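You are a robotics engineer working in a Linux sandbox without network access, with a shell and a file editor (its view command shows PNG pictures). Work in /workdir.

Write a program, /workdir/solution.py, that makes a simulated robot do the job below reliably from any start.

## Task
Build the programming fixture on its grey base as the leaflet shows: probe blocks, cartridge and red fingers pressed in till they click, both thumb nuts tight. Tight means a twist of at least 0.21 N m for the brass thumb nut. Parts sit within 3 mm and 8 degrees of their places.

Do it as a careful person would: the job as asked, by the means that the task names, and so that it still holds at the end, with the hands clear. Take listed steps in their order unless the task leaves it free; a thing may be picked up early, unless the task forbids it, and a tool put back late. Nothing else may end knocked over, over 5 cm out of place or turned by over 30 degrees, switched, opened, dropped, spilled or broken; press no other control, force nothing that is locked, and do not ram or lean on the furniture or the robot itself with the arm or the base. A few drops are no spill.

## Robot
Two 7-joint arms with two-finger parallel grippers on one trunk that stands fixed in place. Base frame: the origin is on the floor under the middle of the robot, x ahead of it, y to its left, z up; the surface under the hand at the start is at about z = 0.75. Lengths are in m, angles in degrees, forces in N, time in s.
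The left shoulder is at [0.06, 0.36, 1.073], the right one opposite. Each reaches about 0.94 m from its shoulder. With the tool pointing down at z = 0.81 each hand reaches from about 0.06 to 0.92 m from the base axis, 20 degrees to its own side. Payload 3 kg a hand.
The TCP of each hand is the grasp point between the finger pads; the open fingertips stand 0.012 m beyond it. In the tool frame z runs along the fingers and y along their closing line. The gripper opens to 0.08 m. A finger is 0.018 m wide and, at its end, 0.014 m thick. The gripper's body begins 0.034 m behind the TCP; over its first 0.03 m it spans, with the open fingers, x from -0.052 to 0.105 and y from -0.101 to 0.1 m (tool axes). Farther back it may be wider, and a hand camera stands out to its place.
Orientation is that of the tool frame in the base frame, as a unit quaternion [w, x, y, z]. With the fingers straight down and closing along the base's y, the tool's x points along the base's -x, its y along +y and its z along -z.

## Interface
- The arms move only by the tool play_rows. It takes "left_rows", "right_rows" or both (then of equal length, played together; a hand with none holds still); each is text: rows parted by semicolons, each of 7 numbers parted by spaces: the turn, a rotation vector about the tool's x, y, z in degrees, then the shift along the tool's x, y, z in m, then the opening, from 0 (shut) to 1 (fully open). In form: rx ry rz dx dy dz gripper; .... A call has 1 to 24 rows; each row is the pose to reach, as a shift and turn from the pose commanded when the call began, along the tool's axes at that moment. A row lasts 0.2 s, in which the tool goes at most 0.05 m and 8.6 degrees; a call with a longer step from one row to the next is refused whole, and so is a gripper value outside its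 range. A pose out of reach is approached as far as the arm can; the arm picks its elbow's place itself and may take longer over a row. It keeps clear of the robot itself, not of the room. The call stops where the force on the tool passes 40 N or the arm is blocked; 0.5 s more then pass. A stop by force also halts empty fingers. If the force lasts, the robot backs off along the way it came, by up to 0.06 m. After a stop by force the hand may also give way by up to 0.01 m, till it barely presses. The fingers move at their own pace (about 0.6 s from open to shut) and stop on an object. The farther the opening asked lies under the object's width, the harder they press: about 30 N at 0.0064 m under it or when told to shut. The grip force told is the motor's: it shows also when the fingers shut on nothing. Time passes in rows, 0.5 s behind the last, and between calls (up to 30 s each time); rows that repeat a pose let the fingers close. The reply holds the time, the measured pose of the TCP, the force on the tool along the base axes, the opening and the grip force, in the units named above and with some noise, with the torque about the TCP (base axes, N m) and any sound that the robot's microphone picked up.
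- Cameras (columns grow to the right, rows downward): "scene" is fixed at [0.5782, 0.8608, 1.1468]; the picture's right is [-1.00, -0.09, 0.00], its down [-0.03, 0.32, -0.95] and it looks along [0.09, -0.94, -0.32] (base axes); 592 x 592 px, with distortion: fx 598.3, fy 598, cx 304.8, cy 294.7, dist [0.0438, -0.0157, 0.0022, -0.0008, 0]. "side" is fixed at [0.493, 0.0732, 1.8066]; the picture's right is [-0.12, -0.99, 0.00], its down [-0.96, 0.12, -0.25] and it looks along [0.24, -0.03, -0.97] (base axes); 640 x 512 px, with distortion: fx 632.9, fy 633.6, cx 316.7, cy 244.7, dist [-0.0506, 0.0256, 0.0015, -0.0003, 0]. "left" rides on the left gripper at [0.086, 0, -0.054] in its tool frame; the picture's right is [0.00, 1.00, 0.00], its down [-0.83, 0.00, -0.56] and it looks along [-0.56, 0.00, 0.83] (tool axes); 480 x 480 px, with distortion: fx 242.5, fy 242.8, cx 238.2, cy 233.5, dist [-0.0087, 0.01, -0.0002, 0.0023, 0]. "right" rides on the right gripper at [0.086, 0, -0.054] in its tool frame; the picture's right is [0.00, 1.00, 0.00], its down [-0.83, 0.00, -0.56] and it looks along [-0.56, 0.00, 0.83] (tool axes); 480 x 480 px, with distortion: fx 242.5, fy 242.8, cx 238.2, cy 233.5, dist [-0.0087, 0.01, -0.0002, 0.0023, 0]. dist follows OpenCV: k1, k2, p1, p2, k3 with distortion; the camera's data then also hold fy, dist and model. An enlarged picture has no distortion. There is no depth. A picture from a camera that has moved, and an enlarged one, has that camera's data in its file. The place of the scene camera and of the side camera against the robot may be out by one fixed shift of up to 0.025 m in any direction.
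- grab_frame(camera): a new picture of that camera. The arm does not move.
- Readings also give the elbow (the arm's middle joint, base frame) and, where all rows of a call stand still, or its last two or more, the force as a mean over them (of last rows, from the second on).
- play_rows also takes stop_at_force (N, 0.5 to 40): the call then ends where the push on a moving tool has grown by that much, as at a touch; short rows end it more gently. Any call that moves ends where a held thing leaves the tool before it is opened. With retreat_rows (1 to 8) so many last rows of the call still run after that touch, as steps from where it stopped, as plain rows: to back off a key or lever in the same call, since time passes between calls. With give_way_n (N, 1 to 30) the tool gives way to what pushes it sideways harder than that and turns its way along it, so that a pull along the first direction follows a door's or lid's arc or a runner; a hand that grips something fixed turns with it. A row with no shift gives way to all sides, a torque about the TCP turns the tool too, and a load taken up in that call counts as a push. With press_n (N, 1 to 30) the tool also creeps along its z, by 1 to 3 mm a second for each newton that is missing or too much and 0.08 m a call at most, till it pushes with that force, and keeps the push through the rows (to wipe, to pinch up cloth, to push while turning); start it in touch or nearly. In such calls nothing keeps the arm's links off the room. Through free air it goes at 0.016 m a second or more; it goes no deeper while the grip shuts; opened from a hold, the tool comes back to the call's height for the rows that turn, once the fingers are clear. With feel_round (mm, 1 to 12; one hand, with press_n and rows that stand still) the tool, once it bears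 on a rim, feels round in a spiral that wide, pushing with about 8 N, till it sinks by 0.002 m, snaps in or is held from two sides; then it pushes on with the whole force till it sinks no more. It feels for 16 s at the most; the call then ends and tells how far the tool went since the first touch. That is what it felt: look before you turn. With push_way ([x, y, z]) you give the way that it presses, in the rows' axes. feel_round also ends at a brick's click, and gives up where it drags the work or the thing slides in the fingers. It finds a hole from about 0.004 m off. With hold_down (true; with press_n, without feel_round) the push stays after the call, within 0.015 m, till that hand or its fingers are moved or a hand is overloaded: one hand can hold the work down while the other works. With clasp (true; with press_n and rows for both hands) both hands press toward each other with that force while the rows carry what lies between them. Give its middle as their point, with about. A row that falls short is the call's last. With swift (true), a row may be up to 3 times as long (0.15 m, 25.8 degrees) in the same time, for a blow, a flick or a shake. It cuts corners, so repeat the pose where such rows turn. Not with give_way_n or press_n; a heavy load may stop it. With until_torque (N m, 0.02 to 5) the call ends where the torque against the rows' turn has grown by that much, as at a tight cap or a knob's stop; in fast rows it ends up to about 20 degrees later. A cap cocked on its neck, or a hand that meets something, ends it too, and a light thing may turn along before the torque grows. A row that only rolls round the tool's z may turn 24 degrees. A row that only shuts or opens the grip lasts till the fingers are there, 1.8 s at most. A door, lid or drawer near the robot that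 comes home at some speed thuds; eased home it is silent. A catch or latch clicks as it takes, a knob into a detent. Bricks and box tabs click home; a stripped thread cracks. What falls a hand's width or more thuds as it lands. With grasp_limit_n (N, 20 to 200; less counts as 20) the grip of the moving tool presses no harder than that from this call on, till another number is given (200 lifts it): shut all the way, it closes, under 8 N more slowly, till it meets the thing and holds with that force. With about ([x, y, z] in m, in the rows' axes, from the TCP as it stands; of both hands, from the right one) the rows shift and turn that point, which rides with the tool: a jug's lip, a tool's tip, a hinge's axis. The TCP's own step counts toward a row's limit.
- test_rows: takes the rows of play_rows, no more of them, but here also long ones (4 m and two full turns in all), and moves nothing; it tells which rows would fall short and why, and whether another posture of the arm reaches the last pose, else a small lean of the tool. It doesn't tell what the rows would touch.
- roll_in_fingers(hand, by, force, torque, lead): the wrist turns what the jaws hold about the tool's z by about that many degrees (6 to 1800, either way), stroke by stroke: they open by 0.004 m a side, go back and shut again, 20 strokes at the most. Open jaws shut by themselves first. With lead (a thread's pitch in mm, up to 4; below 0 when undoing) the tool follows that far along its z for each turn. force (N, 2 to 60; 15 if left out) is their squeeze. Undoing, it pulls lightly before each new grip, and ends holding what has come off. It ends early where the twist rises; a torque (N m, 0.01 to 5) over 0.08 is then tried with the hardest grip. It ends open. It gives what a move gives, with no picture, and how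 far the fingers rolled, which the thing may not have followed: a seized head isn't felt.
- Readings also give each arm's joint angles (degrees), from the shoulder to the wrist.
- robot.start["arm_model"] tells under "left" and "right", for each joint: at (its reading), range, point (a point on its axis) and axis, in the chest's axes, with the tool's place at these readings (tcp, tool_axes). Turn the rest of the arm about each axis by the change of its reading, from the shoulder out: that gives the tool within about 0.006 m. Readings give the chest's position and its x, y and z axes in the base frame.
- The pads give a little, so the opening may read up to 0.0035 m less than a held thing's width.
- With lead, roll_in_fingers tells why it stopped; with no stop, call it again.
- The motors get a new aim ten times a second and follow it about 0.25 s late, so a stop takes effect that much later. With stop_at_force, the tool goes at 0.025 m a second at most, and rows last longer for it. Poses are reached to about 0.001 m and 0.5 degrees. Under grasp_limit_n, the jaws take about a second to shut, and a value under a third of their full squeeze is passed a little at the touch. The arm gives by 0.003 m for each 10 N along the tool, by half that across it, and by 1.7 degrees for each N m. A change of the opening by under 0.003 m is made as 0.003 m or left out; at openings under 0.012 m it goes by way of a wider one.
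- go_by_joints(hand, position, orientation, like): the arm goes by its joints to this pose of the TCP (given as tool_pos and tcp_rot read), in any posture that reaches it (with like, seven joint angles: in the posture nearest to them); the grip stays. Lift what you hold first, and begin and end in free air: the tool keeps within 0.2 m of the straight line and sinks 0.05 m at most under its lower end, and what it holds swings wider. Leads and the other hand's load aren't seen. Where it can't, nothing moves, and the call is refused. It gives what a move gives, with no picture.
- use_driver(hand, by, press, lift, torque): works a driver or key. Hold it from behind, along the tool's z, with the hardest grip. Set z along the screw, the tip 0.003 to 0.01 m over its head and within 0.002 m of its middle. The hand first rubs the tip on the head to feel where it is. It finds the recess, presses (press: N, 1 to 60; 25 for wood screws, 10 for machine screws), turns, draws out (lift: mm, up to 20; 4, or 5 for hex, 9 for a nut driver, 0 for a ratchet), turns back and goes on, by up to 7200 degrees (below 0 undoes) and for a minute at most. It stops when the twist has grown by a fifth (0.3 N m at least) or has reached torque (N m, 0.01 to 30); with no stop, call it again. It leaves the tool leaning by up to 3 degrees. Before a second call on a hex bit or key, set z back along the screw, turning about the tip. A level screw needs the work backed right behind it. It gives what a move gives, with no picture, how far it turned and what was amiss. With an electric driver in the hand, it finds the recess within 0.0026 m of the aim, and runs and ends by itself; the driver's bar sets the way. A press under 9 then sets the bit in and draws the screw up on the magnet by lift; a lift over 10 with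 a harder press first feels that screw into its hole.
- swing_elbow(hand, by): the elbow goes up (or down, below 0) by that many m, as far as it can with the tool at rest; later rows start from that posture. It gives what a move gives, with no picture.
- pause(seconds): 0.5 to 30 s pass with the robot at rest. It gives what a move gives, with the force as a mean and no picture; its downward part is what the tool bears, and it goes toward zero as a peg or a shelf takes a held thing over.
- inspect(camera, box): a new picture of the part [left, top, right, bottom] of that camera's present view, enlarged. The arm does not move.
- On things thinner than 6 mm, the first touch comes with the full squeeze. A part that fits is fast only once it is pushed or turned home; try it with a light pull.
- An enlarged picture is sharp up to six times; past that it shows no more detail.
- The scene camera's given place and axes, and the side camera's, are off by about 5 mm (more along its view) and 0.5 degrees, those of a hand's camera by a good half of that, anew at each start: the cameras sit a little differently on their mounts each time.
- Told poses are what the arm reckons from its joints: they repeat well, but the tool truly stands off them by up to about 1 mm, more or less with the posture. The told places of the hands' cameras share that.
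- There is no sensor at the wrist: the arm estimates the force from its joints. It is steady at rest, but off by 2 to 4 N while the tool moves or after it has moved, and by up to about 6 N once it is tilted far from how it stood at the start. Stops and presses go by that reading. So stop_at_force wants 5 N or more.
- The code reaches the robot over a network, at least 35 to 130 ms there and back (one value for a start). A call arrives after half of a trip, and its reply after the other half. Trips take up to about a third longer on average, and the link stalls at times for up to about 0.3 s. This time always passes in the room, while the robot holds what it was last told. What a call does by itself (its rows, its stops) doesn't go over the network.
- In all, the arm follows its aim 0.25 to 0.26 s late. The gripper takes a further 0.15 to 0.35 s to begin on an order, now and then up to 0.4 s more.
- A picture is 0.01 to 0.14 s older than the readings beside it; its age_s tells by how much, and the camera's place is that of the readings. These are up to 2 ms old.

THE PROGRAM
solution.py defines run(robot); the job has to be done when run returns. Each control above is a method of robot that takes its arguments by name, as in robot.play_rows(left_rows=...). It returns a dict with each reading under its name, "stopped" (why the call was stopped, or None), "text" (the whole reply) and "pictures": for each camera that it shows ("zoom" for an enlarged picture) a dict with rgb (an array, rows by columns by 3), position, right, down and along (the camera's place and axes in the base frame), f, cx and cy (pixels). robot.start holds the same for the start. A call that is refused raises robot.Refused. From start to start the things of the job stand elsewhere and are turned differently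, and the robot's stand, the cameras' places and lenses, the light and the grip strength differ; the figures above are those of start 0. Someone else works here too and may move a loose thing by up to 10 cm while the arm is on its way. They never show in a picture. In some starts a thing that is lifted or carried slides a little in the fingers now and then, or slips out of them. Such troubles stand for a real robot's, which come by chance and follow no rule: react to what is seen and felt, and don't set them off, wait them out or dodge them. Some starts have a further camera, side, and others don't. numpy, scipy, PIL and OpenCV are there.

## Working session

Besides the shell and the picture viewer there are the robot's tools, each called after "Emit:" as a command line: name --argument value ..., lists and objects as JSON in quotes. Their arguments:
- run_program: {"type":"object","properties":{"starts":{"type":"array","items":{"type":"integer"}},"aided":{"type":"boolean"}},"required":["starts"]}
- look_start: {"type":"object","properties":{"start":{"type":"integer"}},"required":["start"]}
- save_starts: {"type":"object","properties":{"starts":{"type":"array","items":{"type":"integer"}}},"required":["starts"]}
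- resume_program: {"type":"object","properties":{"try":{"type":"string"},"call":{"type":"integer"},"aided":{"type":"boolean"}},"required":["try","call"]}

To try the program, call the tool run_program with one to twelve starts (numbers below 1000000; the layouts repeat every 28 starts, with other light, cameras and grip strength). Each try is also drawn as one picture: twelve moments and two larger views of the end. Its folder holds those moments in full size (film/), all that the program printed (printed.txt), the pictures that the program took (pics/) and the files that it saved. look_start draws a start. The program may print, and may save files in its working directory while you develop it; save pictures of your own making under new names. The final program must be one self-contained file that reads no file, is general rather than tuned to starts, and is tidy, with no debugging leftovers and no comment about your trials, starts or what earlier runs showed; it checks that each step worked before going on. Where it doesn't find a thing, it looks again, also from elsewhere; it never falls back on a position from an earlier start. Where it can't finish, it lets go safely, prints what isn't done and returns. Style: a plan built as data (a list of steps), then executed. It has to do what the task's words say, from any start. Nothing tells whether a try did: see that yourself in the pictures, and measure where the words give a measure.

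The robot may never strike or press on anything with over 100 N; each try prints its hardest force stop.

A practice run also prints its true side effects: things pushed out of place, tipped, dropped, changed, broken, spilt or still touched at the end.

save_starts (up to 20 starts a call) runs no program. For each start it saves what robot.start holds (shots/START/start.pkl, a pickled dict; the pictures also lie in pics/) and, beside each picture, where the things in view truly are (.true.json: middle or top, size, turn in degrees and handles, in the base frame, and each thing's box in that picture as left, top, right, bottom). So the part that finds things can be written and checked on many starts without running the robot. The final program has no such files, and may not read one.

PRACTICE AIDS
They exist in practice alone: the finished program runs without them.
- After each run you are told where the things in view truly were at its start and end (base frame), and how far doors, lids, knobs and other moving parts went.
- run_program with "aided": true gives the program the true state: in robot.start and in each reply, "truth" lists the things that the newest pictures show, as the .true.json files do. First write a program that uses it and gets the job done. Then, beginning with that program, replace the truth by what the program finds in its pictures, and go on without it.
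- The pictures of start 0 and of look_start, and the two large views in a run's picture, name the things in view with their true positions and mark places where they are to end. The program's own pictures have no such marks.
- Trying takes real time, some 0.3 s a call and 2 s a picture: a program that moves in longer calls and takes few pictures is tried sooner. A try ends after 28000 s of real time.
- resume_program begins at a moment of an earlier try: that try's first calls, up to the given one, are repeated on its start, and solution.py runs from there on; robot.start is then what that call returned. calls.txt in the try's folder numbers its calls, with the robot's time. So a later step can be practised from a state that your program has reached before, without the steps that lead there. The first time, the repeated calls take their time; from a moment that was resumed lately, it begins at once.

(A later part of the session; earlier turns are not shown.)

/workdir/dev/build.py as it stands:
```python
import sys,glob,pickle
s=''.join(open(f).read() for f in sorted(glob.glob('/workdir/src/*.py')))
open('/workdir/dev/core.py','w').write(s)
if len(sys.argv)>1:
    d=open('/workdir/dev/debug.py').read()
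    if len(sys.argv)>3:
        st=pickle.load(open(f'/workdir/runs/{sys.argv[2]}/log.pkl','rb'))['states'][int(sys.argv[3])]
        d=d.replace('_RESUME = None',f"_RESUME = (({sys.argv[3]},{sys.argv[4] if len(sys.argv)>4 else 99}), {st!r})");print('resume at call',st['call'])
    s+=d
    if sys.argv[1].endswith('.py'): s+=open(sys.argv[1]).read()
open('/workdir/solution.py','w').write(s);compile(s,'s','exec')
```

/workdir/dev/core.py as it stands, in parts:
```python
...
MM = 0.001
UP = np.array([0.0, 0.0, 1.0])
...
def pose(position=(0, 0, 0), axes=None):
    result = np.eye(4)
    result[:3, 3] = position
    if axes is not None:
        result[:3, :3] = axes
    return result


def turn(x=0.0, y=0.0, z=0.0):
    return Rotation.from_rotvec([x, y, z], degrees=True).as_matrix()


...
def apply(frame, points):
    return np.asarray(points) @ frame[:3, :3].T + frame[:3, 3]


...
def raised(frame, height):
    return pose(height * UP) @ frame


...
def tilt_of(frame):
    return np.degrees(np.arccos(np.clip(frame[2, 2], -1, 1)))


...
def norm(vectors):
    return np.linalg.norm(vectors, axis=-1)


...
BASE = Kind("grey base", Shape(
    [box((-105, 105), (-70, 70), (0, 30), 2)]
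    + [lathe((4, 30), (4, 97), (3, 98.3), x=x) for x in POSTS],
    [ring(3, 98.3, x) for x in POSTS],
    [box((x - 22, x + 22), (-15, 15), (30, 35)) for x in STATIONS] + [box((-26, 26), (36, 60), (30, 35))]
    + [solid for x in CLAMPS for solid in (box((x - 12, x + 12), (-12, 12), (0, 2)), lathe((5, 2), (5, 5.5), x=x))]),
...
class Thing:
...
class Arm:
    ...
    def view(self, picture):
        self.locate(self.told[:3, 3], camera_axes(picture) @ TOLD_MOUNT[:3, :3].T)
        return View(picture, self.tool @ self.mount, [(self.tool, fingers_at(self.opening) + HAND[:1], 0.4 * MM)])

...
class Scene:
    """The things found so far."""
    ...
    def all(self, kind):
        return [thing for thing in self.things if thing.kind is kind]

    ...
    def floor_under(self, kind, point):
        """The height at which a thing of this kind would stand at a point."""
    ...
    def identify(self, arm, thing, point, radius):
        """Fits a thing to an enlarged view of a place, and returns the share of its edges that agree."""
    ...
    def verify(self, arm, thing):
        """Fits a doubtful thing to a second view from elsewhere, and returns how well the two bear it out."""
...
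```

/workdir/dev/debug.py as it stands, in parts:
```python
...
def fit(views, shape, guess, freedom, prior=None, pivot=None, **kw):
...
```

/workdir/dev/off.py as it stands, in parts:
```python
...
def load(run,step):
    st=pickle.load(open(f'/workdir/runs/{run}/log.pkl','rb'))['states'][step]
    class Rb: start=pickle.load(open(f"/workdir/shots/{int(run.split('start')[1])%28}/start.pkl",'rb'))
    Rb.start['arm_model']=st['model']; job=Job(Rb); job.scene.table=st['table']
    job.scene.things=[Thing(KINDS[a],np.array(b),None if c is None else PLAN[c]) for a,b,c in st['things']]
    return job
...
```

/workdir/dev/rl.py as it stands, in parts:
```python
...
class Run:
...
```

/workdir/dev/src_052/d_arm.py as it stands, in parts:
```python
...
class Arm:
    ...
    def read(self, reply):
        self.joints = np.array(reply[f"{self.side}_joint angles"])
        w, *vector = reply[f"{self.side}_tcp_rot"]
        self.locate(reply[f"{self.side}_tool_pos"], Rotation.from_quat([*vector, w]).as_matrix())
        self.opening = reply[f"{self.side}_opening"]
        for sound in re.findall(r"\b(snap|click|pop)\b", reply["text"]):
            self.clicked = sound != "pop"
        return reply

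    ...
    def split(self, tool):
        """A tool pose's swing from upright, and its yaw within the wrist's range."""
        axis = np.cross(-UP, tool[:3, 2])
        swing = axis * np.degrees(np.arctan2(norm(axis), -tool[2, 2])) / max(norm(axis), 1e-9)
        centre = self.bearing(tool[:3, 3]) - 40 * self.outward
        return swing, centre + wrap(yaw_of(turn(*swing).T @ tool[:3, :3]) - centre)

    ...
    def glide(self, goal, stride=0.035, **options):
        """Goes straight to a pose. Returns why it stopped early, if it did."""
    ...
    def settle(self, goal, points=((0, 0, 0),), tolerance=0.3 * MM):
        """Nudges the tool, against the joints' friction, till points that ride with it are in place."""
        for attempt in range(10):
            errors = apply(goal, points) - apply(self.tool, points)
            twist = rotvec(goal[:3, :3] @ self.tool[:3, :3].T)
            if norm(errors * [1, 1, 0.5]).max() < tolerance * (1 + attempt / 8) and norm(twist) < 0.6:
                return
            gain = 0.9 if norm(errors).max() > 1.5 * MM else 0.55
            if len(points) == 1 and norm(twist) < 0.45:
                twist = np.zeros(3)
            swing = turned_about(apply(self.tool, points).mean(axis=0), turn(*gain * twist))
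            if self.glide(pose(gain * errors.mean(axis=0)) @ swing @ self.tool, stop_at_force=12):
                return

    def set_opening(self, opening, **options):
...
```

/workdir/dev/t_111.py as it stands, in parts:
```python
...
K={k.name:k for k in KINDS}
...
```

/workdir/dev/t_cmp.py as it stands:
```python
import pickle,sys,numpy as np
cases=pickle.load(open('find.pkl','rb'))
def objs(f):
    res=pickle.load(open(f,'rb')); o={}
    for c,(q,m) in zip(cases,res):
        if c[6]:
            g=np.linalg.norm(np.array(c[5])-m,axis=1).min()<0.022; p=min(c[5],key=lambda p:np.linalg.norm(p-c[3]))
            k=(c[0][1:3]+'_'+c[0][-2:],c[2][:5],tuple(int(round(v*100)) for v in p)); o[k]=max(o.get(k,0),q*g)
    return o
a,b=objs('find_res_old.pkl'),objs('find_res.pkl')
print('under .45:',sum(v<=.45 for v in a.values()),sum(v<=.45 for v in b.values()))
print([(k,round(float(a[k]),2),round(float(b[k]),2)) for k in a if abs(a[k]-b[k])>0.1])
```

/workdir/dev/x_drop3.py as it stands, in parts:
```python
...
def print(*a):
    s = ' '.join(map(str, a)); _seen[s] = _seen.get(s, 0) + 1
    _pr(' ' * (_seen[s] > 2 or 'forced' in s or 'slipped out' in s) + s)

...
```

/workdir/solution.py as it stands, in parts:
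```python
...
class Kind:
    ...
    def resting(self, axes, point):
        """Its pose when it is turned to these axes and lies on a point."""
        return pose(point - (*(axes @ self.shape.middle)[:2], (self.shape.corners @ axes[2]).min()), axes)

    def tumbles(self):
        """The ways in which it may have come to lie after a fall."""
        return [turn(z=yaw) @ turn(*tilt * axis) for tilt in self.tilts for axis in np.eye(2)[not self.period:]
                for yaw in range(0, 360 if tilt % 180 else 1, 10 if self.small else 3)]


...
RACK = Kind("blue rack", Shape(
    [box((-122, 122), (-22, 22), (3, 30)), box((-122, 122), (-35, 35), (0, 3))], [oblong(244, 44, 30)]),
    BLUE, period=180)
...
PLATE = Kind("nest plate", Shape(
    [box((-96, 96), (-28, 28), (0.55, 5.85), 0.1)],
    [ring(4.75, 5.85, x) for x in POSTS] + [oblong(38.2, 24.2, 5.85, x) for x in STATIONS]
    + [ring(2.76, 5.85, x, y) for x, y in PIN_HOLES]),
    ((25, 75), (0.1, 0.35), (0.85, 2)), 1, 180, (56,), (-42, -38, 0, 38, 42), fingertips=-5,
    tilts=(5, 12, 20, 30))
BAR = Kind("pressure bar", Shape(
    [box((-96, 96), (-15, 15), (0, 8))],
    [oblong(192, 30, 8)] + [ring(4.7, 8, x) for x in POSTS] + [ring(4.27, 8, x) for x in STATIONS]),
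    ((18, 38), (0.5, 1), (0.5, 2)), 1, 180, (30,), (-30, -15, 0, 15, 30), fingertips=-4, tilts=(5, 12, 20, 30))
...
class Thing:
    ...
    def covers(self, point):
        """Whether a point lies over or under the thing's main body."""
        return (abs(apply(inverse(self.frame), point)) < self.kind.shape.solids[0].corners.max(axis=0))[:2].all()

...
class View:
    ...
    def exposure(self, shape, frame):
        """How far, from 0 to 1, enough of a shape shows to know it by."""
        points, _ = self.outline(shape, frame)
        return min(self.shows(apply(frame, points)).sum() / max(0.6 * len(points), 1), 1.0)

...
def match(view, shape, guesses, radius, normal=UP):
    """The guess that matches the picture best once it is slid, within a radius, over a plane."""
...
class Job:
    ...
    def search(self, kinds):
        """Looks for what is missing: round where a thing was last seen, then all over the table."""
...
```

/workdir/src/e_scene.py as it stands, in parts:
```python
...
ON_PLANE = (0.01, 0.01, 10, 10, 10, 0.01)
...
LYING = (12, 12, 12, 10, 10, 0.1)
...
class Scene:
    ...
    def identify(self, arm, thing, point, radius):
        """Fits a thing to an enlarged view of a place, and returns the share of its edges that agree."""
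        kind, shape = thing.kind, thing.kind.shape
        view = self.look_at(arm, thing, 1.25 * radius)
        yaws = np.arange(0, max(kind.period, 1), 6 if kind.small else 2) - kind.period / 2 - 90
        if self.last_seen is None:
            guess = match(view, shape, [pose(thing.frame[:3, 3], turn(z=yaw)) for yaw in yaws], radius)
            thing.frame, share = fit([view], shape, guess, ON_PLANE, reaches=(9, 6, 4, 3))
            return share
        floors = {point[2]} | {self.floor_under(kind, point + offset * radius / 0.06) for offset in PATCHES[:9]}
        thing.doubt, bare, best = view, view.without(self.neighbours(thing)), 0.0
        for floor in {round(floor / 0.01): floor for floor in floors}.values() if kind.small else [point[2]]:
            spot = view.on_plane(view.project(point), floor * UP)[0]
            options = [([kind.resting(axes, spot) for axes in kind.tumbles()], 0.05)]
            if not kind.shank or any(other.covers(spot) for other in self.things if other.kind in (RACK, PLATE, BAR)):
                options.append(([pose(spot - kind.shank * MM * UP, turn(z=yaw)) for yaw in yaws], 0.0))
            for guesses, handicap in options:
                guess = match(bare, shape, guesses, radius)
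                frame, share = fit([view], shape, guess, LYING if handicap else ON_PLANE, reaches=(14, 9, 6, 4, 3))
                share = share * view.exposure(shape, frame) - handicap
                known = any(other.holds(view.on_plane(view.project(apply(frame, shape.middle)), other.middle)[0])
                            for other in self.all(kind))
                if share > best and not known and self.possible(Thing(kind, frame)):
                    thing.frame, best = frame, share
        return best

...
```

```bash
cd /workdir/dev && cat > t_tilt.py <<'E'
"""identify+verify on logged searches with the floor off by +-1.5 mm: is the tilt right?"""
import os; os.environ['OMP_NUM_THREADS']='1'; os.environ['OPENBLAS_NUM_THREADS']='1'
from t_111 import *
from multiprocessing import Pool
cv2.setNumThreads(1)
if sys.argv[1]=='make':
    cases=[]
    for r in sorted(glob.glob('/workdir/runs/0[45]*')):
        if not os.path.exists(r+'/log.pkl'): continue
        R=Run(os.path.basename(r)); seen=[]
        for i,f in enumerate(R.fits):
            k=K[f['name']]
            if f['who']!='verify' or not k.small or not f['truth'] or f['call']+1 not in R.files: continue
            if not any(g['call']==f['call']+1 and g['who']=='<genexpr>' for g in R.fits[i:i+3]): continue
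            mid=apply(f['T'],k.shape.middle); t=min(f['truth'],key=lambda t:norm(mid-t['centre']))
            if norm(mid-t['centre'])>0.012 or any(norm(mid-s)<0.01 for s in seen): continue
            prev=[g for g in R.fits[max(i-200,0):i] if g['who']=='identify' and g['name']==k.name and norm(apply(g['T'],k.shape.middle)-mid)<0.035 and norm(R.views[g['call']]['camera'][:3,3]-R.views[f['call']]['camera'][:3,3])>0.03]
            if not prev: continue
            g=max(prev,key=lambda g:g['q']); seen.append(mid); cases.append((os.path.basename(r),g['call'],f['call'],k.name,t['centre'],t['tilt']))
    cnt={}; keep=[]
    for c in cases[::-1]:
        cnt[c[3]]=cnt.get(c[3],0)+1
        if cnt[c[3]]<=30: keep.append(c)
    pickle.dump(keep[::-1],open('tilt.pkl','wb')); print(cnt); sys.exit()
cases=pickle.load(open('tilt.pkl','rb')); _R={}
def one(case):
    r,c,cv,name,centre,tilt=case
    if r not in _R: _R.clear(); _R[r]=Run(r)
    R=_R[r]; k=K[name]; out=[]
    for dz in (-.0015,0,.0015):
        S=Scene(); S.things=[Thing(K[n],raised(T,dz)) for n,T in R.views[c]['things']]; S.table=S.all(BASE)[0].frame[2,3]
        pt=np.array(centre,float); pt[2]=S.floor_under(k,pt); S.last_seen=pt; it=iter((c,cv,cv+1))
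        class A: load=None; look_at=staticmethod(lambda *a: R.view(next(it)))
        t=Thing(k,pose(pt-k.shank*MM*UP,turn(z=-90))); q0=S.identify(A,t,pt,0.008+k.shape.size.max()/10); q=S.verify(A,t)
        e=abs(tilt_of(t.frame)-tilt); e=min(e,abs(180-tilt_of(t.frame)-tilt)) if 'sleeve' in name else e
        out.append((e<12 and norm(t.middle-centre)<0.006 and q0>.45 and q>.42,q))
    return out
with Pool(2) as P: res=np.array(P.map(one,cases,6))
for n in K:
    s=np.array([c[3]==n for c in cases])
    if s.any(): print(n,s.sum(),res[s,:,0].sum(0),(res[s,:,1].mean(0)*100))
print([(c[0],c[1],c[3][:5],c[5],r[:,0].astype(int).tolist()) for c,r in zip(cases,res) if not r[1,0]])
E
python3 t_tilt.py make && time python3 t_tilt.py run
```

```text
{'locating pin': 66, 'probe block': 10, 'red finger': 30, 'thumb nut': 6}
probe block 10 [ 9. 10.  9.] [86.7 90.4 88.5]
thumb nut 6 [6. 6. 6.] [85.9 85.7 85.6]
red finger 30 [27. 27. 27.] [78.1 77.4 70.9]
locating pin 30 [19. 20. 19.] [61.  59.3 59.6]
[('050_start95', 1182, 'red f', 90, [0, 0, 0]), ('050_start97', 1695, 'red f', 78, [0, 0, 0]), ('050_start97', 2117, 'red f', 90, [0, 0, 0]), ('051_start105', 1184, 'locat', 79, [0, 0, 0]), ('051_start108', 487, 'locat', 90, [0, 0, 0]), ('051_start108', 1261, 'locat', 101, [0, 0, 0]), ('051_start108', 1971, 'locat', 90, [0, 0, 0]), ('051_start109', 744, 'locat', 90, [0, 0, 0]), ('051_start110', 539, 'locat', 90, [0, 0, 0]), ('051_start111', 449, 'locat', 90, [0, 0, 0]), ('051_start111', 1226, 'locat', 90, [0, 0, 0]), ('051_start112', 699, 'locat', 90, [0, 0, 1]), ('051_start113', 738, 'locat', 39, [0, 0, 0])]
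real	1m2.259s
user	1m58.731s
sys	0m1.298s
```

```bash
cd /workdir && sed -i 's/LYING if handicap else ON_PLANE, reaches/LYING if handicap else NEAR_PLANE, reaches/' src/e_scene.py && python3 dev/build.py && awk 'length>120' solution.py; cd dev && sed -i 's/for dx in .*/for dx in ((0,0),):/; s/for tb in .*/for tb in (.746,.747,.748,.75,.752,.753,.754):/; /^  print()/d' t_123.py && python3 t_123.py; echo; python3 t_tilt.py run | head -4; cd .. && sed -i 's/^LYING = .*/LYING = (12, 12, 12, 10, 10, 1)/' src/e_scene.py && python3 dev/build.py && cd dev && python3 t_123.py; echo; python3 t_tilt.py run | head -4; cp find_res.pkl find_res_old.pkl; python3 t_find.py run | head -4; python3 t_cmp.py
```

```text
0.746 (0.8, 73) 0.56 [590.9  66.8 758.2] 107 | 0.747 (0.78, 73) 0.64 [590.9  66.7 758.1] 107 | 0.748 (0.98, 0) 0.97 [590.6  66.8 758.4] 0 | 0.75 (0.98, 0) 0.97 [590.6  66.8 758.4] 0 | 0.752 (0.98, 0) 0.97 [590.6  66.8 758.4] 0 | 0.753 (0.98, 0) 0.97 [590.6  66.8 758.4] 0 | 0.754 (0.99, 0) 0.97 [590.6  66.8 758.4] 0 | 
probe block 10 [10. 10. 10.] [89.9 90.4 90.2]
thumb nut 6 [6. 6. 6.] [86.  85.9 85.6]
red finger 30 [27. 27. 27.] [77.8 77.3 70.5]
locating pin 30 [19. 20. 19.] [61.8 59.6 59.7]
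0.746 (0.79, 73) 0.64 [590.9  66.7 758.1] 107 | 0.747 (0.77, 73) 0.64 [590.9  66.7 758.2] 107 | 0.748 (0.98, 0) 0.97 [590.6  66.8 758.4] 0 | 0.75 (0.98, 0) 0.97 [590.6  66.8 758.4] 0 | 0.752 (0.98, 0) 0.97 [590.6  66.8 758.4] 0 | 0.753 (0.98, 0) 0.97 [590.6  66.8 758.4] 0 | 0.754 (0.99, 0) 0.97 [590.6  66.8 758.4] 0 | 
probe block 10 [10. 10. 10.] [89.9 90.4 90.2]
thumb nut 6 [6. 6. 6.] [85.9 85.8 85.6]
red finger 30 [27. 27. 27.] [78.1 77.4 70.6]
locating pin 30 [19. 20. 18.] [61.8 61.1 58.6]
0.5 found 425 of 611 false 48 of 1002
0.6 found 363 of 611 false 17 of 1002
0.7 found 307 of 611 false 9 of 1002
0.8 found 226 of 611 false 7 of 1002
under .45: 15 17
[(('40_28', 'probe', (65, -8, 76)), 0.8, 1.0), (('43_41', 'black', (81, 42, 76)), 0.79, 0.95), (('43_42', 'probe', (75, -1, 79)), 0.74, 0.92), (('43_42', 'black', (86, 28, 76)), 0.74, 0.93), (('43_42', 'locat', (80, 18, 76)), 0.43, 0.0), (('43_45', 'locat', (77, 4, 80)), 0.46, 0.88), (('43_47', 'probe', (77, 7, 80)), 0.75, 0.95), (('43_47', 'probe', (72, -4, 79)), 0.79, 0.99), (('44_50', 'probe', (76, -16, 76)), 0.96, 0.8), (('44_50', 'locat', (96, -4, 76)), 0.61, 0.47), (('50_00', 'red f', (84, -22, 79)), 0.8, 0.92), (('50_95', 'probe', (66, -16, 76)), 0.98, 0.83), (('50_96', 'probe', (75, -29, 76)), 0.99, 0.84), (('50_98', 'probe', (72, -24, 76)), 0.83, 0.94), (('50_99', 'locat', (57, -18, 75)), 0.64, 0.74), (('51_08', 'locat', (68, 8, 76)), 0.39, 0.0)]
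```

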